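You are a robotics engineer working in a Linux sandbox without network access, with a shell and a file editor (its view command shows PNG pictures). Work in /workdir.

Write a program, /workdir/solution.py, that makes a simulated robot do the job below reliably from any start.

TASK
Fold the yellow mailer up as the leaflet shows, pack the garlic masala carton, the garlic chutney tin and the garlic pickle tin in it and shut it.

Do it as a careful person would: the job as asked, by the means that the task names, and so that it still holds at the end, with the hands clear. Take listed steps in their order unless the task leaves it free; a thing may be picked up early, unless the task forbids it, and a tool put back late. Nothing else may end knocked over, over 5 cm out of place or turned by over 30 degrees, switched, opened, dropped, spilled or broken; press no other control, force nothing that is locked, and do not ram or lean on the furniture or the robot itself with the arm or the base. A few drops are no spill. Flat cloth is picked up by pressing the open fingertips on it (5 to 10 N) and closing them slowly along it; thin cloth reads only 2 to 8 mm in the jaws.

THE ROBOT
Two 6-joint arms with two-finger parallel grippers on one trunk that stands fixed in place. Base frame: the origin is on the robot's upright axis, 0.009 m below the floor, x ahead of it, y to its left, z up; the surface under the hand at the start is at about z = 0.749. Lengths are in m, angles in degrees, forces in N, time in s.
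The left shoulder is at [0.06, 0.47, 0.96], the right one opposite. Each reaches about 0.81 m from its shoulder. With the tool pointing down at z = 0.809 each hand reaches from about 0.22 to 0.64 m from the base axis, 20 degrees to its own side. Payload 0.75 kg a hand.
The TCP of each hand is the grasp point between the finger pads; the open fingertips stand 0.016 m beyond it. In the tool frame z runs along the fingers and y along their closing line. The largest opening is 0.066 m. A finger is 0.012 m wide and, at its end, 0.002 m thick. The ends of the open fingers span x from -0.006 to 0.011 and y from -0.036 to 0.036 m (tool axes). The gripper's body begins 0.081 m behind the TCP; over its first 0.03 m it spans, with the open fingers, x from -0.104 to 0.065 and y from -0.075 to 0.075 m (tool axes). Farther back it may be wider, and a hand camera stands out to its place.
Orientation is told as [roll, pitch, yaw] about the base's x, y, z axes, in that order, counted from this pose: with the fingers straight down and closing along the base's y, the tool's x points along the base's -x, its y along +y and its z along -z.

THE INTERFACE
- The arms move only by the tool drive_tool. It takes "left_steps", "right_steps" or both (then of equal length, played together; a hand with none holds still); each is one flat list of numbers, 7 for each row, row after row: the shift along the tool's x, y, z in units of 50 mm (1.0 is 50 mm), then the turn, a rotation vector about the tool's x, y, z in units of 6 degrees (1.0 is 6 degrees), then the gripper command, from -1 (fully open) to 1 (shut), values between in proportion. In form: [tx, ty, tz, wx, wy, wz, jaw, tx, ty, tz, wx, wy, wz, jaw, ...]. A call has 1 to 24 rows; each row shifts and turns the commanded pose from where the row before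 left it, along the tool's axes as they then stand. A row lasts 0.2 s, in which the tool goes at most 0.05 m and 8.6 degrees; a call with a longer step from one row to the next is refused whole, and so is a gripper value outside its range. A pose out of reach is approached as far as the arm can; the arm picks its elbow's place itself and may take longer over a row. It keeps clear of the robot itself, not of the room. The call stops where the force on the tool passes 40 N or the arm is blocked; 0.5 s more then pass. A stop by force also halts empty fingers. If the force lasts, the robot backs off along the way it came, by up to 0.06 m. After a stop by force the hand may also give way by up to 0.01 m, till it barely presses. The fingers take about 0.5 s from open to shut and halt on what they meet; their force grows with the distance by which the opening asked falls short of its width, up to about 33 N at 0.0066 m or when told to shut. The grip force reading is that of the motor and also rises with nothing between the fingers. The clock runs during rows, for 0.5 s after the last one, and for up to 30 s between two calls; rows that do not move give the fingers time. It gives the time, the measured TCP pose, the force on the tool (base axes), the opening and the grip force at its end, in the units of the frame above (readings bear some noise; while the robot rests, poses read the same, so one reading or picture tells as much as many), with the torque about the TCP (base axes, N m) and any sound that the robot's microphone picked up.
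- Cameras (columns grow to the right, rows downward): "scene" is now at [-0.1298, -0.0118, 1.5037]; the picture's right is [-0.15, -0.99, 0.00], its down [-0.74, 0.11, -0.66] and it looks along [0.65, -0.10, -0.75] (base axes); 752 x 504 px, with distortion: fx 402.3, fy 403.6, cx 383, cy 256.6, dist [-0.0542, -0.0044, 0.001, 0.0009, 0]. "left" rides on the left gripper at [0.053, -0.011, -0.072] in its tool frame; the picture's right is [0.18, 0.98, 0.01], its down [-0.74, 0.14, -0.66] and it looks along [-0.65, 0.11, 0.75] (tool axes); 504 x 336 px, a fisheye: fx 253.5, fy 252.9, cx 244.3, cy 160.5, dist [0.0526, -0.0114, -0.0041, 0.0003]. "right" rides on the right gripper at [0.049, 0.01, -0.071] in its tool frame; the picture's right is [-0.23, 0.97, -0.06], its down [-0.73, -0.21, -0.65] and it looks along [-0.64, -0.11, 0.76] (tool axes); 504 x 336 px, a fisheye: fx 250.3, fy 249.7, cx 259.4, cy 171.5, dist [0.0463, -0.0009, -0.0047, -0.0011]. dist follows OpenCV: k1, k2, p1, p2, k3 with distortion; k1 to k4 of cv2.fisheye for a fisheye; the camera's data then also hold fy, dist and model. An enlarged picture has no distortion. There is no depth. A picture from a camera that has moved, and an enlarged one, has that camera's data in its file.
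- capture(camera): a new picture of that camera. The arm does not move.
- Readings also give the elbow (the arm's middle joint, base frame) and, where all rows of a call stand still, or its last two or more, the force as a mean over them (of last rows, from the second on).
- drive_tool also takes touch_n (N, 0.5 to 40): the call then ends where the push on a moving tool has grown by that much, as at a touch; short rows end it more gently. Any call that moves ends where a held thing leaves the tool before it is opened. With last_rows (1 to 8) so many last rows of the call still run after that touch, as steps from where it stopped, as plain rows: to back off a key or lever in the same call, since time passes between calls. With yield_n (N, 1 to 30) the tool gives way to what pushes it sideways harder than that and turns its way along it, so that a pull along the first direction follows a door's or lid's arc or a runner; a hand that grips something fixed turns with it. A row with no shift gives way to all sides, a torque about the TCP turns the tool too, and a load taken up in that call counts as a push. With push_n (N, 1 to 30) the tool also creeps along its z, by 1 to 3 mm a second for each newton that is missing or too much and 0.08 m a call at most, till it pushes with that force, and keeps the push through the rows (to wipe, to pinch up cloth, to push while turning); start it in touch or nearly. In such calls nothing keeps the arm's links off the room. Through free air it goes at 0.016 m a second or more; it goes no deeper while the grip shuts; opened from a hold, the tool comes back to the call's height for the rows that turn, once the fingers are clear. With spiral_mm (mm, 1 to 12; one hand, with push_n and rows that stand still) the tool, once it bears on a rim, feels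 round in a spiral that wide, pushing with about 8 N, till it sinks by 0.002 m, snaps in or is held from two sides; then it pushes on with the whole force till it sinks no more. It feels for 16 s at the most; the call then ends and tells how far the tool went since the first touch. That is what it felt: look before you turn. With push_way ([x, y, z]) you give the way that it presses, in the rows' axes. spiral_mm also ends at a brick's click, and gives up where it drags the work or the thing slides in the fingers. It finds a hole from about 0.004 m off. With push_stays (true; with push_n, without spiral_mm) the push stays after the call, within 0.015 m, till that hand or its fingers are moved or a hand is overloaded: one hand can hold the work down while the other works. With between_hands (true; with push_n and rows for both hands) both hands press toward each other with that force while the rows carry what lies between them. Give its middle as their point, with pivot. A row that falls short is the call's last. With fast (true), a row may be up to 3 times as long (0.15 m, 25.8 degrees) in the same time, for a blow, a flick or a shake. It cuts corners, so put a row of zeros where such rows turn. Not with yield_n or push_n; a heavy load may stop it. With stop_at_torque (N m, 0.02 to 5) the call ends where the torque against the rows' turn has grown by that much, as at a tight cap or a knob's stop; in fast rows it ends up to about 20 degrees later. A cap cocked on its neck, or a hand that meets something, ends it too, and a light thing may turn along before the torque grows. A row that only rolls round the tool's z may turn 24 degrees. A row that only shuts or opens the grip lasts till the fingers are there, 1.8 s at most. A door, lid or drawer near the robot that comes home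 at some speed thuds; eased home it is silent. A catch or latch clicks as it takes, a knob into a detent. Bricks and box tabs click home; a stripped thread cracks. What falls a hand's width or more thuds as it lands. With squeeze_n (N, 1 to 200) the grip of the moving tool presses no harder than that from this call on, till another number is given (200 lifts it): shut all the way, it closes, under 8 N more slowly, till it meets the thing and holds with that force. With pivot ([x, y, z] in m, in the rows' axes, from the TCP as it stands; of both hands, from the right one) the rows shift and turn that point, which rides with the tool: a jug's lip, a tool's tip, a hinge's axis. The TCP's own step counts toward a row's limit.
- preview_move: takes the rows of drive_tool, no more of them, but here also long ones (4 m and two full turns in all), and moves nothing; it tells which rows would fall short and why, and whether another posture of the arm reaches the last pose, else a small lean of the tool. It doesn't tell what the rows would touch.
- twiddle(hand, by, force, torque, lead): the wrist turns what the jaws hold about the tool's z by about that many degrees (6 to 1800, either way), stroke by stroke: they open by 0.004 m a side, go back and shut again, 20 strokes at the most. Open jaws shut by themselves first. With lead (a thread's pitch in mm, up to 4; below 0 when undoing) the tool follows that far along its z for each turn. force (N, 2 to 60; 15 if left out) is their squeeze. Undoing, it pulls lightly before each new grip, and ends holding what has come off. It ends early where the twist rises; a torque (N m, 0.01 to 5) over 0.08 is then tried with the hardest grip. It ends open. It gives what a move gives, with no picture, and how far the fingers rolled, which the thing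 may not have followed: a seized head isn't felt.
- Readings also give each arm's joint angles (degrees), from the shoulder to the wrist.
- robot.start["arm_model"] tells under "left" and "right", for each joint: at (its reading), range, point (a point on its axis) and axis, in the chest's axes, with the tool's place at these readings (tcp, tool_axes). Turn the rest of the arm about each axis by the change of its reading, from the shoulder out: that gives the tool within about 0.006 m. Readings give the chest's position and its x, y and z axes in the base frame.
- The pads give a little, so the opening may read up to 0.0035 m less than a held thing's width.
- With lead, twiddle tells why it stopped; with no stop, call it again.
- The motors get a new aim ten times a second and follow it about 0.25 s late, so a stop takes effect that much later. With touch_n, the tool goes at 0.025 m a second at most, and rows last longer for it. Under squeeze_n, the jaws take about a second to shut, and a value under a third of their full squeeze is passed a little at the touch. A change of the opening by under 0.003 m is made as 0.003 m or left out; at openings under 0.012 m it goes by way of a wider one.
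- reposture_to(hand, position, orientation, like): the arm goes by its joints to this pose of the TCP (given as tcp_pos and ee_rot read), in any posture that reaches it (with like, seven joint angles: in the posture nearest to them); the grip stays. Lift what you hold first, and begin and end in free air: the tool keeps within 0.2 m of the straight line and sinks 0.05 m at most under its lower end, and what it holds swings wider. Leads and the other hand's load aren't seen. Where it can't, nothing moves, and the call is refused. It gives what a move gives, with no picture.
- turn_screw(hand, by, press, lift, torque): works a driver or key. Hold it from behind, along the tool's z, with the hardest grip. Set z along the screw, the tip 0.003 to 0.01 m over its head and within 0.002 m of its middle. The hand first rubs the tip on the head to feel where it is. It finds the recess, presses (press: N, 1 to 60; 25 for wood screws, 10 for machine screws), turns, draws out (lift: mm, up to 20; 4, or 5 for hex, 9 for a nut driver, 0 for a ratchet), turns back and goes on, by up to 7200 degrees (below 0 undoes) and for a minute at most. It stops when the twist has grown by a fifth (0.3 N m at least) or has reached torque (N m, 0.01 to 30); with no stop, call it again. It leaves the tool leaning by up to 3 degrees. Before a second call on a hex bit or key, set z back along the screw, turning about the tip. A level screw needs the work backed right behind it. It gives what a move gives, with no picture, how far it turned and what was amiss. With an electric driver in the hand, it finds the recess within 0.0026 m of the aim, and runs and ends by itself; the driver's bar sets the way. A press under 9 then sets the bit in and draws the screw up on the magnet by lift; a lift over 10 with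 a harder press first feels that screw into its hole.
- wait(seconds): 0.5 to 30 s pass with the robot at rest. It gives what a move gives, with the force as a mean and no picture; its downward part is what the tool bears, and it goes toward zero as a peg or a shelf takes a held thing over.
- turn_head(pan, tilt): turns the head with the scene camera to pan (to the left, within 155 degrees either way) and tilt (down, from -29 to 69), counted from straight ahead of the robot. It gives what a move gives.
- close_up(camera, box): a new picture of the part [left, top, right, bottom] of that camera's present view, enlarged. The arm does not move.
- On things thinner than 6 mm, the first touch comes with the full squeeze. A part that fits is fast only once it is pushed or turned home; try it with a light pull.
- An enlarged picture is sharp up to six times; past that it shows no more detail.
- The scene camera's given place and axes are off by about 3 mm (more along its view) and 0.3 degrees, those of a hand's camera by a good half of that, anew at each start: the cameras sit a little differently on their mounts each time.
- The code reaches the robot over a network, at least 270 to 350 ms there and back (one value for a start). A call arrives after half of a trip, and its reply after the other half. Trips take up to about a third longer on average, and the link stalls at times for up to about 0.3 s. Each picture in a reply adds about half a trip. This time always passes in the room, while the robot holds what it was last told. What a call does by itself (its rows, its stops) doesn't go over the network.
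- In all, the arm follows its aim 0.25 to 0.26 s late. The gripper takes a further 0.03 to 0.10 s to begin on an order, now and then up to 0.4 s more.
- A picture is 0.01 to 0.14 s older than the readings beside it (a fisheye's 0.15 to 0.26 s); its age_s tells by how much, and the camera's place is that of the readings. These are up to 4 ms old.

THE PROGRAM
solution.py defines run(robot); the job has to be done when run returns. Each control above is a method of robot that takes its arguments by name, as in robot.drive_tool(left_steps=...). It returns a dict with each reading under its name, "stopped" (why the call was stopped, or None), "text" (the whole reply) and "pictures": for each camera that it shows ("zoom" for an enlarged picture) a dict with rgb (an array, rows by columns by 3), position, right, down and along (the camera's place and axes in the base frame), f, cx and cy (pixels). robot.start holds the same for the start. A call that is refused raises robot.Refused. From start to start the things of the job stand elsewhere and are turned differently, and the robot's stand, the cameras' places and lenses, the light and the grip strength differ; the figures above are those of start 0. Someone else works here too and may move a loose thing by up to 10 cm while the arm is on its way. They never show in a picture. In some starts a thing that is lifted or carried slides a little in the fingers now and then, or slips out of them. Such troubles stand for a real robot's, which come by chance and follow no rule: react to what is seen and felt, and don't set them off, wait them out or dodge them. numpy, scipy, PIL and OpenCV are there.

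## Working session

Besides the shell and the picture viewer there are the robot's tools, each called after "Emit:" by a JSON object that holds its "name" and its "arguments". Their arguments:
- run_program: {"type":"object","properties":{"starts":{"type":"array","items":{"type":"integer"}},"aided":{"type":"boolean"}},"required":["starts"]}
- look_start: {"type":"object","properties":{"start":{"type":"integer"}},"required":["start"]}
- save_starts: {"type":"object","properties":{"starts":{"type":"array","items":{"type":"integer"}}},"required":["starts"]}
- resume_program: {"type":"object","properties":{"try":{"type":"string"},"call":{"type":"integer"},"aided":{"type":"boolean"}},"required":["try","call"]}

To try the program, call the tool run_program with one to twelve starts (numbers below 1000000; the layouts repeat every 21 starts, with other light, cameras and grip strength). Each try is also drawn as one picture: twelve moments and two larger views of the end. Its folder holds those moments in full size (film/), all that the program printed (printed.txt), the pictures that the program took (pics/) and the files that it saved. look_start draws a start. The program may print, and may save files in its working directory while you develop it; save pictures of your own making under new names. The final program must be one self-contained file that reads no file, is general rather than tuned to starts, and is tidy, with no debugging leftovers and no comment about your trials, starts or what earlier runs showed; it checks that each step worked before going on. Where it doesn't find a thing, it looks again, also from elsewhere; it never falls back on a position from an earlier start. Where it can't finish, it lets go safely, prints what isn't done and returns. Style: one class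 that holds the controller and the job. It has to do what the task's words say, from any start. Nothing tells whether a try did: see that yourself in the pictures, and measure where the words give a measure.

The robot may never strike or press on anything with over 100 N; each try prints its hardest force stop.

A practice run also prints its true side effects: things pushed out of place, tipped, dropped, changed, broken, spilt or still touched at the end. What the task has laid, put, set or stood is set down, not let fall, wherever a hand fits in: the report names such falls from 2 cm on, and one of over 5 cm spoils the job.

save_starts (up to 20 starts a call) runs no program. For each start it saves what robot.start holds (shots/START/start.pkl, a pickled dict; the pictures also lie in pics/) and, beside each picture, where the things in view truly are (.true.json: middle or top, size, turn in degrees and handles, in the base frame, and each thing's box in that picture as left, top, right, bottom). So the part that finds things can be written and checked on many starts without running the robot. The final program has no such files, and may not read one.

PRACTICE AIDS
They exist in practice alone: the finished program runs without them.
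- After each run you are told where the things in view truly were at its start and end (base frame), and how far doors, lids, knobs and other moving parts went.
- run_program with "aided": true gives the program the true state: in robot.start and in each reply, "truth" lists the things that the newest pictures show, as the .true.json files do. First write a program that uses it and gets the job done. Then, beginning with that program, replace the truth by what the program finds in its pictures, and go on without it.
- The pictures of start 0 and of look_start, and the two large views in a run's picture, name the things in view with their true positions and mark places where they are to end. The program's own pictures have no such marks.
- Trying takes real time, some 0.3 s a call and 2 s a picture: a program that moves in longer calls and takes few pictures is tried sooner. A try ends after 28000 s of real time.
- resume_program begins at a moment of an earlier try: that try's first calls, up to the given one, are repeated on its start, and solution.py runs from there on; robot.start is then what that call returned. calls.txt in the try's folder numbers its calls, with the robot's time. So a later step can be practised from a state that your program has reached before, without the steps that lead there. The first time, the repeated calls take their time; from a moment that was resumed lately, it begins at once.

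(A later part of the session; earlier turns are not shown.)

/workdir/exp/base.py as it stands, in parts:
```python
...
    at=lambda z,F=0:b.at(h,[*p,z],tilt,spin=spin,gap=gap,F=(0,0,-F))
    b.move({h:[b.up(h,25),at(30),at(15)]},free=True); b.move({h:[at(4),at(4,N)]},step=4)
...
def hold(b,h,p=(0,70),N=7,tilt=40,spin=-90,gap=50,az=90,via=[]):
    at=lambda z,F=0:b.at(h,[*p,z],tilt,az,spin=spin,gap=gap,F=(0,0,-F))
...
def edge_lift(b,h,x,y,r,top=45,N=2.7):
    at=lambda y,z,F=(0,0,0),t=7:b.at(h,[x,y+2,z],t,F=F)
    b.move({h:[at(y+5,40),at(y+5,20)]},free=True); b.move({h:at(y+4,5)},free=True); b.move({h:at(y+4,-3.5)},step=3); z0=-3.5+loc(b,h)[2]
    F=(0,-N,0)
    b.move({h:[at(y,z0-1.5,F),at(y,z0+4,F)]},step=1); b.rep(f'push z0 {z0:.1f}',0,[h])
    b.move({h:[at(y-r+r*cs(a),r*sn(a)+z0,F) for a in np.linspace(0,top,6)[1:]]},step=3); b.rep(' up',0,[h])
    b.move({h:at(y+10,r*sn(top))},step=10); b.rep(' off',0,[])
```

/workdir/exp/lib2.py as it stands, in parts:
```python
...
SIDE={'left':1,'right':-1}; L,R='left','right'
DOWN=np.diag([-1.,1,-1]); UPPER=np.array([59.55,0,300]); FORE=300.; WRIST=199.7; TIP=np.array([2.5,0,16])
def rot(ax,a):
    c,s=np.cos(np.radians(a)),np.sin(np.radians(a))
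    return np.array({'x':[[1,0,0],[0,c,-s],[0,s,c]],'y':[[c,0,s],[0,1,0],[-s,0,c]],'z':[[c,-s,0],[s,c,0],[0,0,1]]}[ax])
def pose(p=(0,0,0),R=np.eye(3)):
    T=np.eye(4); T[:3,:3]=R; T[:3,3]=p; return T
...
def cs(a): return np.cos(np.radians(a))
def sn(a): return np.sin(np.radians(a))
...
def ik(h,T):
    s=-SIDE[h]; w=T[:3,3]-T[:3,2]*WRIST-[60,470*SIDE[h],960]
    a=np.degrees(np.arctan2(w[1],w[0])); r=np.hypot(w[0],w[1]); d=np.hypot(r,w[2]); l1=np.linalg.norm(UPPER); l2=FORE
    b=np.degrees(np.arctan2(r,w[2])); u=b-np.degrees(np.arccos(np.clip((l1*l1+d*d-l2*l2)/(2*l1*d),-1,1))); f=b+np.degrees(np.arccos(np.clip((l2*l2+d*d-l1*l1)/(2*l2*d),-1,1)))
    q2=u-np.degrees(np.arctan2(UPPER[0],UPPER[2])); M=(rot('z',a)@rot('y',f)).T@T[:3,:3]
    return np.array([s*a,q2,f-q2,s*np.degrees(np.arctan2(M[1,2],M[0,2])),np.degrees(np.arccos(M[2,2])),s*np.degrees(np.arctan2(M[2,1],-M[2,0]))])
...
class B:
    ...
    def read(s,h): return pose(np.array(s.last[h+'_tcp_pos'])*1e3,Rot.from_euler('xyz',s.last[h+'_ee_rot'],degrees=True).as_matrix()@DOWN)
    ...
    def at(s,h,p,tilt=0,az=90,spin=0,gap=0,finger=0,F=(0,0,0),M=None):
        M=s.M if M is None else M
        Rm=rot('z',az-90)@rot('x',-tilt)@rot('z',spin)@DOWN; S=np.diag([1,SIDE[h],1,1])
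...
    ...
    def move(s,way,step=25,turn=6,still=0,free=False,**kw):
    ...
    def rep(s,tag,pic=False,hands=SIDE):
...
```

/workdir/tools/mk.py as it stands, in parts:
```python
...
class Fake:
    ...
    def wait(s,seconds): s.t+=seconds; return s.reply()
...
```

```bash
cd /workdir && cat > tools/geo.py <<'E'
import numpy as np
G={}; s=open('/workdir/exp/lib2.py').read(); exec(s,G); globals().update({k:G[k] for k in 'fk ik pose rot Rot DOWN cs sn SIDE L R TIP'.split()})
def box(x,y,z,n=5): return np.array(np.meshgrid(np.linspace(*x,n),np.linspace(*y,2*n),np.linspace(*z,n))).reshape(3,-1).T
PARTS=dict(rail=box((-22,30),(-75,75),(-110,-74)),cam=box((42,66),(-22,22),(-95,-70)),d405=box((-110,-60),(-25,25),(-130,-88)),motor=box((-35,35),(-35,35),(-215,-110)))
class Bx(G['B']):
    def __init__(s,x=380): s.M=pose([x,0,741.3])
def info(h,T):
    T=T@pose(-TIP); q=ik(h,T); o={k:(p@T[:3,:3].T+T[:3,3]) for k,p in PARTS.items()}
    return q,o
E
cat > /tmp/t.py <<'E'
import sys; sys.path.insert(0,'/workdir/tools')
from geo import *
b=Bx()
for sx in (1,-1):
  for psi in (35,45,55):
    for a in (70,90,120,138):
        M=b.M@pose([sx*61.5,0,1],rot('y',-sx*a)); T=b.at(R,[sx*50,80,0],90,90-sx*psi,M=M)[0]; q,o=info(R,T)
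        p=(o['d405']-M[:3,3])@M[:3,:3]; i=np.argmax(p[:,1])
        print(sx,psi,a,q.round(),{k:int(v[:,2].min()-740) for k,v in o.items()},'d405 r,y',p[i,:2].round())
E
python /tmp/t.py
```

```text
1 35 70 [ 26.  50.  82.  71.  60. -99.] {'rail': 49, 'cam': 37, 'd405': 143, 'motor': 78} d405 r,y [200. -99.]
1 35 90 [  30.   42.   98.   85.   46. -128.] {'rail': 79, 'cam': 47, 'd405': 161, 'motor': 96} d405 r,y [200. -99.]
1 35 120 [ 36.  38. 116. 131.  40. 168.] {'rail': 31, 'cam': 30, 'd405': 127, 'motor': 65} d405 r,y [200. -99.]
1 35 138 [ 41.  42. 121. 154.  52. 134.] {'rail': -2, 'cam': 15, 'd405': 89, 'motor': 38} d405 r,y [201. -99.]
1 45 70 [ 28.  50.  76.  57.  61. -86.] {'rail': 63, 'cam': 54, 'd405': 149, 'motor': 97} d405 r,y [201. -72.]
1 45 90 [  32.   39.   95.   68.   40. -110.] {'rail': 94, 'cam': 66, 'd405': 168, 'motor': 116} d405 r,y [201. -72.]
1 45 120 [ 41.  34. 116. 136.  26. 167.] {'rail': 44, 'cam': 46, 'd405': 133, 'motor': 83} d405 r,y [202. -72.]
1 45 138 [ 46.  38. 122. 171.  42. 126.] {'rail': 7, 'cam': 28, 'd405': 94, 'motor': 52} d405 r,y [202. -72.]
1 55 70 [ 30.  51.  68.  44.  65. -74.] {'rail': 76, 'cam': 71, 'd405': 152, 'motor': 114} d405 r,y [198. -45.]
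1 55 90 [ 35.  39.  90.  47.  39. -89.] {'rail': 108, 'cam': 84, 'd405': 171, 'motor': 135} d405 r,y [198. -45.]
1 55 120 [ 45.  32. 113. 146.  11. 162.] {'rail': 56, 'cam': 62, 'd405': 136, 'motor': 99} d405 r,y [198. -45.]
1 55 138 [  52.   36.  121. -167.   34.  111.] {'rail': 16, 'cam': 40, 'd405': 96, 'motor': 64} d405 r,y [199. -45.]
-1 35 70 [ 47.  30. 132. 142.  43. -12.] {'rail': 51, 'cam': 116, 'd405': 8, 'motor': 74} d405 r,y [ -57. -199.]
-1 35 90 [ 40.  32. 123. 110.  42.  29.] {'rail': 82, 'cam': 132, 'd405': 17, 'motor': 92} d405 r,y [ -57. -199.]
-1 35 120 [ 32.  42. 106.  83.  59.  73.] {'rail': 33, 'cam': 103, 'd405': 3, 'motor': 62} d405 r,y [ -57. -199.]
-1 35 138 [29. 51. 94. 78. 71. 91.] {'rail': 0, 'cam': 72, 'd405': -6, 'motor': 35} d405 r,y [ -57. -199.]
-1 45 70 [ 51.  26. 131. 146.  27. -10.] {'rail': 65, 'cam': 123, 'd405': 33, 'motor': 94} d405 r,y [ -78. -196.]
-1 45 90 [ 43.  28. 120.  94.  31.  48.] {'rail': 96, 'cam': 139, 'd405': 44, 'motor': 113} d405 r,y [ -78. -196.]
-1 45 120 [ 34.  41. 100.  68.  58.  87.] {'rail': 46, 'cam': 109, 'd405': 26, 'motor': 80} d405 r,y [ -78. -196.]
-1 45 138 [ 30.  52.  87.  66.  73. 101.] {'rail': 9, 'cam': 76, 'd405': 11, 'motor': 49} d405 r,y [ -78. -196.]
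-1 55 70 [ 56.  23. 127. 151.  11. -10.] {'rail': 77, 'cam': 127, 'd405': 58, 'motor': 112} d405 r,y [ -98. -189.]
-1 55 90 [ 46.  26. 116.  66.  26.  78.] {'rail': 110, 'cam': 143, 'd405': 71, 'motor': 132} d405 r,y [ -98. -189.]
-1 55 120 [ 36.  41.  93.  54.  60. 101.] {'rail': 57, 'cam': 113, 'd405': 49, 'motor': 97} d405 r,y [ -98. -189.]
-1 55 138 [ 32.  54.  78.  56.  78. 111.] {'rail': 18, 'cam': 79, 'd405': 29, 'motor': 62} d405 r,y [ -98. -189.]
```

```bash
cd /workdir && cat > exp/e8.py <<'E'
def wallpt(b,h,sx,a,y=82,g=None,n=-2,r=45):
    f=lambda *v:np.interp(a,(0,20,50,90,140),v)
    M=b.M@pose([sx*61.5,0,1],rot('y',-sx*a))
    psi=f(0,5,20,35,38) if sx>0 else f(0,0,25,50,50)
    return b.at(h,[sx*r,y,n],f(57,60,70,86,90),90-sx*psi,gap=66 if g is None else g,finger=1,M=M)
def raise_wall(b,h,sx):
    edge_lift(b,h,sx*90,151,56)
    P=lambda *a,**k:wallpt(b,h,sx,*a,**k)
    b.move({h:[P(0,165,n=35,r=35),P(0,160,n=4,r=35)]},free=True); b.move({h:P(0,108,n=3,r=40)},step=8); b.rep('in',1,[h])
    b.move({h:P(18,105)},step=4); b.rep('in2',0,[h])
    b.move({h:P(20,80)},step=5); b.rep('in3',1,[h])
    b.move({h:[P(35,80),P(50,80),P(75,80)]},step=8); b.wait(3); b.rep('75',1,[h])
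    b.move({h:[P(50,80),P(30,80),P(30,170)]},step=12); b.rep('out',1,[])
def walls(b):
    hold(b,L,(0,30),gap=40); raise_wall(b,R,-1); raise_wall(b,R,1)
def over(b,h,sx):
    def P(a,y=80,r=47):
        f=lambda *v:np.interp(a,(30,90,140),v)
        return b.at(h,[sx*(61.5+r*cs(a)+4*sn(a)),y,r*sn(a)-4*cs(a)],f(50,45,30),f(75,60,70) if sx>0 else f(95,115,110))
    b.move({h:[P(25,170),P(25,160)]},free=True); b.move({h:P(25)},step=10); b.rep('in',1,[h])
    b.move({h:[P(a) for a in(45,65,90)]},step=8); b.rep('90',1,[h])
    b.move({h:[P(a) for a in(105,120,138)]},step=8); b.rep('138',1,[h]); b.wait(12)
    b.move({h:[P(a) for a in(120,100,80,60)]+[P(60,175)]},step=12); b.rep('out',1,[])
def overs(b):
    hold(b,L,(0,190),tilt=30,gap=60,via=[b.at(L,[0,100,40],35,spin=-90,gap=40)]); over(b,R,-1); over(b,R,1)
STEPS=[prep,walls,overs]
E
python tools/mk.py exp/e8.py 018_start3 prep
```

```text
resume 018_start3 call 27
push z0 -3.5 |  up |  off | in |    WARN {'right table': 12}
in2 |    WARN {'right table': 11}
in3 | 75 |    WARN {'right table': 10}
out | push z0 -3.5 |  up |  off | in | in2 | in3 | 75 | out | MARK walls
   WARN {'right deck': 3}
   WARN {'right deck': 6}
in |    WARN {'right deck': 9, 'right j5': 16, 'right roll margin': 7}
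90 |    WARN {'right j5': 5}
138 |    WARN {'right j5': 5, 'right deck': 7}
out | in | 90 | 138 | out | MARK overs
time 133
```

Emit:
{"name": "resume_program", "arguments": {"try": "018_start3", "call": 27, "aided": true}}

```text
start 3: the program ran to its end; ended at 190 s after 62 calls; force stops 0; side effects: parcel left inner is still touched; picture: runs/027_start3/film.png
truly, at the start (base frame, m): yellow mailer middle [0.341, 0.027, 0.741], turned -94.0 degrees; garlic masala carton middle [0.335, 0.349, 0.75], turned -116.0 degrees; yellow mailer inside top [0.345, 0.027, 0.743], turned -94.0 degrees; garlic chutney tin middle [0.393, -0.288, 0.749], turned -113.0 degrees; garlic pickle tin middle [0.505, -0.345, 0.751], turned 167.0 degrees; yellow mailer left outer wall middle [0.35, 0.157, 0.741], turned to 0.0 degrees (shut 90.0, open 0.0); yellow mailer left wall top middle [0.353, 0.192, 0.741], turned to 0.0 degrees (shut 90.0, open 0.0); yellow mailer left front ear middle [0.258, 0.156, 0.741], turned to -0.0 degrees (shut 90.0, open 0.0); yellow mailer right inner wall middle [0.328, -0.171, 0.741], turned to 0.0 degrees (shut 90.0, open 0.0); yellow mailer right wall top middle [0.33, -0.137, 0.741], turned to 0.0 degrees (shut 90.0, open 0.0); yellow mailer front wall middle [0.249, 0.034, 0.741], turned to 0.0 degrees (shut 90.0, open 0.0); yellow mailer left back ear middle [0.441, 0.143, 0.741], turned to 0.0 degrees (shut 90.0, open 0.0); yellow mailer right outer wall middle [0.332, -0.102, 0.741], turned to 0.0 degrees (shut 90.0, open 0.0); yellow mailer left inner wall middle [0.355, 0.226, 0.741], turned to 0.0 degrees (shut 90.0, open 0.0); yellow mailer back wall middle [0.434, 0.021, 0.741], turned to -0.0 degrees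 (shut 90.0, open 0.0); yellow mailer right front ear middle [0.241, -0.089, 0.741], turned to -0.0 degrees (shut 90.0, open 0.0)
truly, at the end (base frame, m): yellow mailer middle [0.375, 0.007, 0.741], turned -90.0 degrees; garlic masala carton middle [0.335, 0.349, 0.75], turned -116.0 degrees; yellow mailer inside top [0.379, 0.007, 0.743], turned -90.0 degrees; garlic chutney tin middle [0.399, -0.447, 0.749], turned -112.0 degrees; garlic pickle tin middle [0.505, -0.345, 0.751], turned 167.0 degrees; yellow mailer left inner wall middle [0.375, 0.206, 0.741], turned to 0.2 degrees (shut 90.0, open 0.0); yellow mailer left wall top middle [0.375, 0.171, 0.741], turned to -0.2 degrees (shut 90.0, open 0.0); yellow mailer left outer wall middle [0.375, 0.137, 0.741], turned to -0.0 degrees (shut 90.0, open 0.0); yellow mailer right back ear middle [0.467, -0.106, 0.763], turned to 51.1 degrees (shut 90.0, open 0.0); yellow mailer right inner wall middle [0.375, -0.193, 0.741], turned to -0.0 degrees (shut 90.0, open 0.0); yellow mailer left back ear middle [0.467, 0.129, 0.741], turned to 0.0 degrees (shut 90.0, open 0.0); yellow mailer right wall top middle [0.375, -0.158, 0.741], turned to 0.0 degrees (shut 90.0, open 0.0); yellow mailer left front ear middle [0.283, 0.129, 0.741], turned to 0.0 degrees (shut 90.0, open 0.0); yellow mailer right outer wall middle [0.375, -0.123, 0.741], turned to 0.0 degrees (shut 90.0, open 0.0); yellow mailer right lid wing middle [0.561, -0.104, 0.741], turned to 0.0 degrees (shut 90.0, open 0.0); yellow mailer back wall middle [0.468, 0.007, 0.741], turned to -0.0 degrees (shut 90.0, open 0.0)
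truly, parts that move: yellow mailer left outer wall turns from 90 (shut) to 0 (open) degrees: 0 at the start, 0 to 0 on the way, -0 at the end; yellow mailer left wall top turns from 90 (shut) to 0 (open) degrees: 0 at the start, -0.2 to 0 on the way, -0.2 at the end; yellow mailer left front ear turns from 90 (shut) to 0 (open) degrees: -0 at the start, -0 to -0 on the way, 0 at the end; yellow mailer right inner wall turns from 90 (shut) to 0 (open) degrees: 0 at the start, 0 to 0 on the way, -0 at the end; yellow mailer right wall top turns from 90 (shut) to 0 (open) degrees: 0 at the start, 0 to 0 on the way, 0 at the end; yellow mailer front wall turns from 90 (shut) to 0 (open) degrees: 0 at the start, 0 to 4.2 on the way, 0 at the end; yellow mailer left back ear turns from 90 (shut) to 0 (open) degrees: 0 at the start, 0 to 0 on the way, 0 at the end; yellow mailer right outer wall turns from 90 (shut) to 0 (open) degrees: 0 at the start, 0 to 0 on the way, 0 at the end
push z0 -1.1 #35 re[ 1. -3. 0.4] M[0 0 0] y-3 rfe4
up #36 re[ 1.3 -2.4 2.1] M[0 0 0] y-3 rfe44
off #37 M[0 0 0] y-3 rfe18
in #40 re[ 0.9 -0.3 -0.9] M[0 0 0] y-3 rfe24
in2 #41 re[ 1.4 1.2 -2.1] M[0 0 0] y-3 fw4 rfe36
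in3 #43 re[ 3.6 4.3 -2.7] M[0 0 0] y-3 rfe136
75 #46 re[ 0.8 1.1 -1.7] M[0 0 0] y-3 rfe110
out #48 M[0 0 0] y-3 rfe71
push z0 -2.1 #52 re[ 3. -0.4 -1.9] M[1 1 0] y-2 rbe1
up #53 re[ 3.5 -3.5 5. ] M[1 1 0] y-2 rbe49
off #54 M[1 1 0] y-2 rbe21
in #57 re[ 0.7 1.1 -0.8] M[1 1 0] y-2 rbe26
in2 #58 re[ 0. 2. -6.6] M[1 1 0] y-2 rbe34
in3 #60 re[10.2 12.2 -3.6] M[5 3 0] y0 bw1 l-1 rbe70
75 #63 re[ 1.9 2.7 -2. ] M[5 3 0] y0 rbe101 rfe71
out #65 M[5 3 0] y0 rbe58
MARK walls 65
in #72 re[2.9 3.7 0.4] M[0 0 0] y0 rbe58 rfe125
90 #74 re[ 1.9 2.8 -1.3] M[0 0 0] y0 rbe58 rfe107
138 #76 re[0.4 1.7 0. ] M[0 0 0] y0 rbe58 rfe72
out #79 M[-1 0 0] y0 rfe55
in #82 re[ 5.1 9.8 -2.7] M[-1 0 0] y0 rbe125
90 #84 re[ 1.7 3.7 -1.7] M[-1 0 0] y0 rbe111
138 #86 re[ 1.4 2.8 -0.7] M[-1 0 0] y0 rbe66 rfe55
out #89 M[-1 0 0] y0 rbe51
MARK overs 89
```

```bash
cd /workdir && ls . exp tools runs
```

```text
.:
003_start0_fit.pkl
004_start3_fit.pkl
exp
pics
runs
shots
solution.py
src
start0
tools
v

exp:
base.py
e1.py
e2.py
e3.py
e4.py
e5.py
e6.py
e7.py
e8.py
lib0.py
lib1.py
lib2.py

runs:
002_start0
003_start0
004_start0
004_start3
005_start3
006_start3
007_start3
008_start3
009_start3
010_start3
011_start3
012_start3
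013_start3
014_start3
015_start3
016_start3
017_start3
018_start3
019_start3
020_start3
021_start3
022_start3
023_start3
024_start3
025_start3
026_start3
027_start3

tools:
calfit.py
flatfit.py
fric.py
geo.py
kin.py
mk.py
mont.py
rect.py
```

```bash
cd /workdir && cat exp/lib2.py && cat exp/base.py && cat exp/e8.py && cat tools/mk.py
```

```text
import numpy as np, pickle, time
from scipy.spatial.transform import Rotation as Rot
np.set_printoptions(precision=1,suppress=True,linewidth=200)
SIDE={'left':1,'right':-1}; L,R='left','right'
DOWN=np.diag([-1.,1,-1]); UPPER=np.array([59.55,0,300]); FORE=300.; WRIST=199.7; TIP=np.array([2.5,0,16])
def rot(ax,a):
    c,s=np.cos(np.radians(a)),np.sin(np.radians(a))
    return np.array({'x':[[1,0,0],[0,c,-s],[0,s,c]],'y':[[c,0,s],[0,1,0],[-s,0,c]],'z':[[c,-s,0],[s,c,0],[0,0,1]]}[ax])
def pose(p=(0,0,0),R=np.eye(3)):
    T=np.eye(4); T[:3,:3]=R; T[:3,3]=p; return T
def rv(R): return Rot.from_matrix(R).as_rotvec(degrees=True)
def cs(a): return np.cos(np.radians(a))
def sn(a): return np.sin(np.radians(a))
def fk(h,q):
    s=-SIDE[h]; R=rot('z',s*q[0])@rot('y',q[1]); p=np.array([60,470*SIDE[h],960])+R@UPPER
    R=R@rot('y',q[2]); p=p+R[:,2]*FORE
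    R=R@rot('z',s*q[3])@rot('y',q[4])@rot('z',s*q[5]); return pose(p+R[:,2]*WRIST,R)
def ik(h,T):
    s=-SIDE[h]; w=T[:3,3]-T[:3,2]*WRIST-[60,470*SIDE[h],960]
    a=np.degrees(np.arctan2(w[1],w[0])); r=np.hypot(w[0],w[1]); d=np.hypot(r,w[2]); l1=np.linalg.norm(UPPER); l2=FORE
    b=np.degrees(np.arctan2(r,w[2])); u=b-np.degrees(np.arccos(np.clip((l1*l1+d*d-l2*l2)/(2*l1*d),-1,1))); f=b+np.degrees(np.arccos(np.clip((l2*l2+d*d-l1*l1)/(2*l2*d),-1,1)))
    q2=u-np.degrees(np.arctan2(UPPER[0],UPPER[2])); M=(rot('z',a)@rot('y',f)).T@T[:3,:3]
    return np.array([s*a,q2,f-q2,s*np.degrees(np.arctan2(M[1,2],M[0,2])),np.degrees(np.arccos(M[2,2])),s*np.degrees(np.arctan2(M[2,1],-M[2,0]))])
KP=np.array([43,265,227,10,37,10.4])
def jac(h,q):
    f=lambda q:(fk(h,q)@[*TIP,1])[:3]; p=f(q)
    return np.array([f(q+d)-p for d in np.eye(6)*.01]).T/1e3/np.radians(.01)
def blend(A,B,t): return pose(A[:3,3]+(B[:3,3]-A[:3,3])*t,A[:3,:3]@Rot.from_rotvec(rv(A[:3,:3].T@B[:3,:3])*t,degrees=True).as_matrix())
class Counted:
    def __init__(s,r,n): s.r=r; s.n=n; s.start=r.start; s.Refused=r.Refused
    def __getattr__(s,k):
        def f(**kw):
            o=getattr(s.r,k)(**kw); s.n+=1; return o
        return f
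STATE=None
OFF={R:[0,2,-1.8],L:[0,0,1.0]}
class B:
    def __init__(s,robot):
        s.r=Counted(robot,0); s.last=robot.start; s.done=[]; s.A={}
        if STATE:
            s.__dict__.update(pickle.loads(STATE)); s.r.n=s.n; return
        s.delta={R:np.array([0,1.02,-1.31,-.67,1.94,1.34]),L:np.array([-1.1,-.64,.44,3.91,-.23,.57])}
        s.aim={h:s.read(h) for h in SIDE}; s.want={h:ik(h,s.aim[h]) for h in SIDE}
        s.slip={h:np.zeros(6) for h in SIDE}; s.bias={h:np.zeros(6) for h in SIDE}; s.gap={h:s.last[h+'_gripper_width']*1e3 for h in SIDE}
        s.F={h:np.zeros(3) for h in SIDE}; s.cam={k:v for k,v in robot.start['pictures']['scene'].items() if k!='rgb'}
        s.M=pose([341,27,741.3],rot('z',-3.6))
    def mark(s,name):
        s.done.append(name); s.n=s.r.n; d={k:v for k,v in s.__dict__.items() if k!='r'}; d['last']={k:v for k,v in s.last.items() if k not in('pictures','arm_model')}
        pickle.dump(d,open(f'state_{name}.pkl','wb')); print('MARK',name,s.n)
    def read(s,h): return pose(np.array(s.last[h+'_tcp_pos'])*1e3,Rot.from_euler('xyz',s.last[h+'_ee_rot'],degrees=True).as_matrix()@DOWN)
    def tip(s,h,q=None): return fk(h,(ik(h,s.read(h)) if q is None else q)+s.delta[h])@pose(TIP)
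    def at(s,h,p,tilt=0,az=90,spin=0,gap=0,finger=0,F=(0,0,0),M=None):
        M=s.M if M is None else M
        Rm=rot('z',az-90)@rot('x',-tilt)@rot('z',spin)@DOWN; S=np.diag([1,SIDE[h],1,1])
        return pose(OFF[h])@M@S@pose(np.array(p,float)-Rm[:,1]*finger*gap/2,Rm)@S,gap,(M@S)[:3,:3]@F
    def up(s,h,dz,gap=None):
        T=s.tip(h,s.want[h]); T[2,3]+=dz; return T,s.gap[h] if gap is None else gap,np.zeros(3)
    def move(s,way,step=25,turn=6,still=0,free=False,**kw):
        rows={h:[] for h in way}; way={h:(w if isinstance(w,list) else [w]) for h,w in way.items()}
        now={h:s.tip(h,s.want[h]) for h in way}
        for k in range(max(map(len,way.values()))):
            tg={h:w[min(k,len(w)-1)] for h,w in way.items()}
            n=int(np.ceil(max(max(np.linalg.norm((T-now[h])[:3,3])/step,np.linalg.norm(rv(now[h][:3,:3].T@T[:3,:3]))/turn,np.linalg.norm(F-s.F[h])/2,.1) for h,(T,g,F) in tg.items())))
            for i in range(1,n+1):
                A={}
                for h,(T,g,F) in tg.items():
                    q=ik(h,blend(now[h],T,i/n)@pose(-TIP))-s.delta[h]
                    s.slip[h]=np.clip(s.slip[h]+(q-s.want[h])/.08,-1,1); s.want[h]=q
                    load=sn(q[1]+11)+.5*sn(q[1]+q[2]); half=np.array([.15,.2+.5*load,.37,.22,.2,.18]); mid=np.array([0,half[1]-.38,-.05,0,.15,0])
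                    A[h]=fk(h,q-mid-s.bias[h]+half*s.slip[h]+np.degrees(jac(h,q).T@(s.F[h]+(F-s.F[h])*i/n)/KP))
                m=int(np.ceil(max(max(np.linalg.norm((A[h]-s.aim[h])[:3,3])/48,np.linalg.norm(rv(s.aim[h][:3,:3].T@A[h][:3,:3]))/8.4,.1) for h in A)))
                for h in A:
                    for j in range(m):
                        N=blend(s.aim[h],A[h],1/(m-j)); D=np.linalg.inv(s.aim[h])@N; s.aim[h]=N
                        rows[h].append([*(D[:3,3]/50),*(rv(D[:3,:3])/6),1-(s.gap[h]+(tg[h][1]-s.gap[h])*i/n)/33])
            for h,(T,g,F) in tg.items(): now[h]=T; s.gap[h]=g; s.F[h]=F
        for h in rows: rows[h]+=[[0]*6+rows[h][-1][6:]]*still
        for i in range(0,len(rows[h]),24):
            s.last=r=s.r.drive_tool(**{h+'_steps':[float(x) for row in rows[h][i:i+24] for x in row] for h in rows},**kw)
            extra=[l[:170] for l in r['text'].split('\n') if l and not l.startswith(('left_','right_','clock','chest','head','stops so')) and 'joints allow' not in l]
            if extra and s.__dict__.get('said',-9)<s.r.n-3: print('  !',extra)
            if extra: s.said=s.r.n
            if r['stopped'] or 'out of reach' in r['text']:
                for h in rows: s.aim[h]=s.read(h); s.want[h]=ik(h,s.aim[h]); s.F[h]=np.zeros(3)
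                return False
        if free:
            for h in rows: s.bias[h]+=.7*(ik(h,s.read(h))-s.want[h])
        return True
    def wait(s,t): s.last=s.r.wait(seconds=t)
    def rep(s,tag,pic=False,hands=SIDE):
        r=s.last
        if pic:
            c=s.cam
            d=(s.M@[20,0,50,1])[:3]/1e3-c['position']; u=c['cx']+c['f']*(d@c['right'])/(d@c['along']); v=c['cy']+c['f']*(d@c['down'])/(d@c['along'])
            r=s.r.close_up(camera='scene',box=[int(u-114),int(v-76),int(u+114),int(v+76)]) if pic==1 else s.r.capture(camera=pic)
        o=f"{tag} #{s.r.n}"
        for h in hands:
            p=(np.linalg.inv(s.M)@s.tip(h))[:3,3]; w=(np.linalg.inv(s.M)@s.tip(h,s.want[h]))[:3,3]
            o+=f" {h[0]}e{(p-w)*[1,SIDE[h],1]}"
        for t in sorted(r.get('truth',[]),key=lambda t:t['name']):
            if t['name']=='yellow mailer': o+=f" M{(np.linalg.inv(s.M)@[*np.array(t['centre'])*1e3,1])[:3].round().astype(int)} y{t['yaw']+90:.0f}"+(f" t{t['tilt']}" if t['tilt'] else '')
            elif 'now' in t:
                k=''.join(w[0] for w in t['name'].split()[2:]); s.A[k]=t['now']
                if abs(t['now'])>.9: o+=f" {k}{t['now']:.0f}"
        print(' '.join(o.split()))
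    def sync(b):
        b.T={t['name']:t for t in b.r.capture(camera='scene')['truth']}
        t=b.T.get('yellow mailer')
        if t: b.M=pose([*np.array(t['centre'][:2])*1e3,741.3],rot('z',t['yaw']+90))
def run(robot):
    b=B(robot)
    for f in STEPS:
        if f.__name__ not in b.done: f(b); b.mark(f.__name__)
DRY=False
def shift(b,h,name,to,tilt=0):
    t=b.T[name]; p=np.array(t['centre'])*1e3; I=np.eye(4); m=[1,SIDE[h],1]
    at=lambda p,z,g:b.at(h,[p[0],p[1]*SIDE[h],740+z],spin=-30,gap=g,M=I)
    b.move({h:at(p,90,66)},step=40,free=True); b.move({h:at(p,35,66)},free=True); b.move({h:at(p,4,66)},step=10); b.move({h:at(p,4,0)},still=4,squeeze_n=12)
    b.move({h:[at(p,50,0),at(to,50,0),at(to,10,0),at(to,4,0)]}); b.move({h:at(to,4,66)},still=2); b.move({h:at(to,90,66)})
def drag(b,goal):
    both=lambda z,F=(0,0,0),M=None:{h:b.at(h,[30,80,z],30,spin=-90,F=F,M=M) for h in SIDE}
    b.move(both(70),free=True)
    for k in range(3):
        D=np.linalg.inv(b.M)@goal
        if np.linalg.norm(D[:3,3])<6 and abs(rv(D[:3,:3])[2])<1.5: break
        b.move(both(15),free=True); b.move(both(3),step=4); b.move(both(3,(0,0,-2)))
        b.move(both(3,(0,0,-2),goal),step=6);  b.move({h:b.up(h,17) for h in SIDE},step=6)
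        b.sync()
        if DRY: b.M=goal
        print('drag',b.M[:2,3],rv(b.M[:3,:3])[2].round())
def prep(b):
    b.sync(); shift(b,R,'garlic chutney tin',[400,-450]); drag(b,pose([380,0,741.3]))
def other(h): return L if h==R else R
def hold(b,h,p=(0,70),N=10,tilt=40,spin=-90,gap=60):
    at=lambda z,F=0:b.at(h,[*p,z],tilt,spin=spin,gap=gap,F=(0,0,-F))
    b.move({h:[b.up(h,25),at(30),at(15)]},free=True); b.move({h:[at(4),at(4,N)]},step=4)
def loc(b,h): return ((np.linalg.inv(b.M)@b.tip(h))[:3,3]-(np.linalg.inv(b.M)@b.tip(h,b.want[h]))[:3,3])*[1,SIDE[h],1]
def W(b,h): return f"w{b.last[h+'_gripper_width']*1e3:.1f} f{b.last[h+'_grasp_force']}"
def touch(b,h,at,z):
    b.move({h:at(z+4)},free=True); b.move({h:at(z+1)},free=True); was=z+1+loc(b,h)[2]
    for z in np.arange(z-1,z-14,-1.5):
        b.move({h:at(z)}); now=z+loc(b,h)[2]
        if (was-now<.6 and now-z>1.2) or DRY: break
        was=now
    return now
def A(b,n): return ([t['now'] for t in b.last['truth'] if t['name']=='yellow mailer '+n]+[np.nan])[0]
def hold(b,h,p=(0,70),N=7,tilt=40,spin=-90,gap=50,az=90,via=[]):
    at=lambda z,F=0:b.at(h,[*p,z],tilt,az,spin=spin,gap=gap,F=(0,0,-F))
    b.move({h:[b.up(h,25)]+via+[at(30)]},free=True); z0=1.5+(5.5 if spin else 2)*sn(tilt); b.move({h:at(z0+6)},free=True); b.move({h:[at(z0),at(z0,N)]},step=3); b.sync()
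def edge_lift(b,h,x,y,r,top=45,N=2.7):
    at=lambda y,z,F=(0,0,0),t=7:b.at(h,[x,y+2,z],t,F=F)
    b.move({h:[at(y+5,40),at(y+5,20)]},free=True); b.move({h:at(y+4,5)},free=True); b.move({h:at(y+4,-3.5)},step=3); z0=-3.5+loc(b,h)[2]
    F=(0,-N,0)
    b.move({h:[at(y,z0-1.5,F),at(y,z0+4,F)]},step=1); b.rep(f'push z0 {z0:.1f}',0,[h])
    b.move({h:[at(y-r+r*cs(a),r*sn(a)+z0,F) for a in np.linspace(0,top,6)[1:]]},step=3); b.rep(' up',0,[h])
    b.move({h:at(y+10,r*sn(top))},step=10); b.rep(' off',0,[])
def wallpt(b,h,sx,a,y=82,g=None,n=-2,r=45):
    f=lambda *v:np.interp(a,(0,20,50,90,140),v)
    M=b.M@pose([sx*61.5,0,1],rot('y',-sx*a))
    psi=f(0,5,20,35,38) if sx>0 else f(0,0,25,50,50)
    return b.at(h,[sx*r,y,n],f(57,60,70,86,90),90-sx*psi,gap=66 if g is None else g,finger=1,M=M)
def raise_wall(b,h,sx):
    edge_lift(b,h,sx*90,151,56)
    P=lambda *a,**k:wallpt(b,h,sx,*a,**k)
    b.move({h:[P(0,165,n=35,r=35),P(0,160,n=4,r=35)]},free=True); b.move({h:P(0,108,n=3,r=40)},step=8); b.rep('in',1,[h])
    b.move({h:P(18,105)},step=4); b.rep('in2',0,[h])
    b.move({h:P(20,80)},step=5); b.rep('in3',1,[h])
    b.move({h:[P(35,80),P(50,80),P(75,80)]},step=8); b.wait(3); b.rep('75',1,[h])
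    b.move({h:[P(50,80),P(30,80),P(30,170)]},step=12); b.rep('out',1,[])
def walls(b):
    hold(b,L,(0,30),gap=40); raise_wall(b,R,-1); raise_wall(b,R,1)
def over(b,h,sx):
    def P(a,y=80,r=47):
        f=lambda *v:np.interp(a,(30,90,140),v)
        return b.at(h,[sx*(61.5+r*cs(a)+4*sn(a)),y,r*sn(a)-4*cs(a)],f(50,45,30),f(75,60,70) if sx>0 else f(95,115,110))
    b.move({h:[P(25,170),P(25,160)]},free=True); b.move({h:P(25)},step=10); b.rep('in',1,[h])
    b.move({h:[P(a) for a in(45,65,90)]},step=8); b.rep('90',1,[h])
    b.move({h:[P(a) for a in(105,120,138)]},step=8); b.rep('138',1,[h]); b.wait(12)
    b.move({h:[P(a) for a in(120,100,80,60)]+[P(60,175)]},step=12); b.rep('out',1,[])
def overs(b):
    hold(b,L,(0,190),tilt=30,gap=60,via=[b.at(L,[0,100,40],35,spin=-90,gap=40)]); over(b,R,-1); over(b,R,1)
STEPS=[prep,walls,overs]
"""mk.py exp/eN.py [run mark]: builds solution.py (lib2 + experiment), embeds the saved state, dry-runs it."""
import sys,pickle,os,json,numpy as np,io,contextlib
src=open('/workdir/exp/lib2.py').read()+open('/workdir/exp/base.py').read()+open(sys.argv[1]).read()
if len(sys.argv)>2:
    st=open(f'/workdir/runs/{sys.argv[2]}/state_{sys.argv[3]}.pkl','rb').read(); src+=f'\nSTATE={st!r}\n'; print('resume',sys.argv[2],'call',pickle.loads(st)['n'])
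open('/workdir/solution.py','w').write(src)
G={}; exec(src,G); fk,ik,pose,Rot,DOWN=[G[k] for k in('fk','ik','pose','Rot','DOWN')]
def box(x,y,z,n=4): return np.array(np.meshgrid(np.linspace(*x,n),np.linspace(*y,n+3),np.linspace(*z,n))).reshape(3,-1).T
BODY=np.vstack([box((-22,30),(-75,75),(-110,-74)),box((42,66),(-22,22),(-95,-70)),box((-110,-60),(-25,25),(-130,-88)),box((-35,35),(-35,35),(-215,-110))])
class Fake:
    Refused=RuntimeError
    def __init__(s):
        s.start=pickle.load(open('/workdir/shots/3/start.pkl','rb')); s.t=0; s.things=json.load(open('/workdir/shots/3/pics/000_scene.true.json'))['things']
    def reply(s):
        b=s.b; o=dict(clock=s.t,text='',stopped=None,truth=[t for t in s.things if 'garlic' in t['name']])
        for h in G['SIDE']:
            T=fk(h,b.want[h]); o[h+'_tcp_pos']=T[:3,3]/1e3; o[h+'_ee_rot']=Rot.from_matrix(T[:3,:3]@DOWN).as_euler('xyz',degrees=True); o[h+'_gripper_width']=b.gap[h]/1e3; o[h+'_ft_force']=[0,0,0]; o[h+'_grasp_force']=0
        return o
    def drive_tool(s,**kw):
        b=s.b; s.__dict__.setdefault('T',dict(s.aim0)); rows={h:np.reshape(kw[h+'_steps'],(-1,7)) for h in G['SIDE'] if h+'_steps' in kw}; W={}
        def w(k,v): W[k]=min(W.get(k,1e9),round(float(v)))
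        for i in range(len(next(iter(rows.values())))):
            s.t+=.2; P={}
            for h in G['SIDE']:
                if h in rows: s.T[h]=s.T[h]@pose(rows[h][i,:3]*50,Rot.from_rotvec(rows[h][i,3:6]*6,degrees=True).as_matrix())
                T=s.T[h] if not b.F[h].any() else fk(h,b.want[h]); q=ik(h,T); T=fk(h,q+b.delta[h]); P[h]=p=BODY@T[:3,:3].T+T[:3,3]
                if h not in rows: continue
                if q[1]>66: w(h+' j2 margin',70-q[1])
                if q[4]<18: w(h+' j5',q[4])
                if q[4]>120: w(h+' j5 margin',126-q[4])
                if max(abs(q[3]),abs(q[5]))>165: w(h+' roll margin',175-max(abs(q[3]),abs(q[5])))
                if p[:,2].min()<752: w(h+' table',p[:,2].min()-740)
                d=np.maximum(p[:,0]-178,p[:,2]-833).min()
                if d<15: w(h+' deck',d)
            d=np.linalg.norm(P['left'][:,None]-P['right'],axis=2).min()
            if d<35: w('hands',d)
        s.t+=.9
        if W: print('   WARN',W)
        return s.reply()
    def wait(s,seconds): s.t+=seconds; return s.reply()
    def capture(s,**k): return s.reply()
    close_up=capture
f=Fake(); B=G['B']; init=B.__init__
def ini(s,r): init(s,r); f.b=s; f.aim0=dict(s.aim)
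B.__init__=ini; B.rep=lambda s,tag,*a,**k:print(tag,end=' | '); B.mark=lambda s,n:print('MARK',n); G['DRY']=True
G['run'](f); print('time',round(f.t))
```

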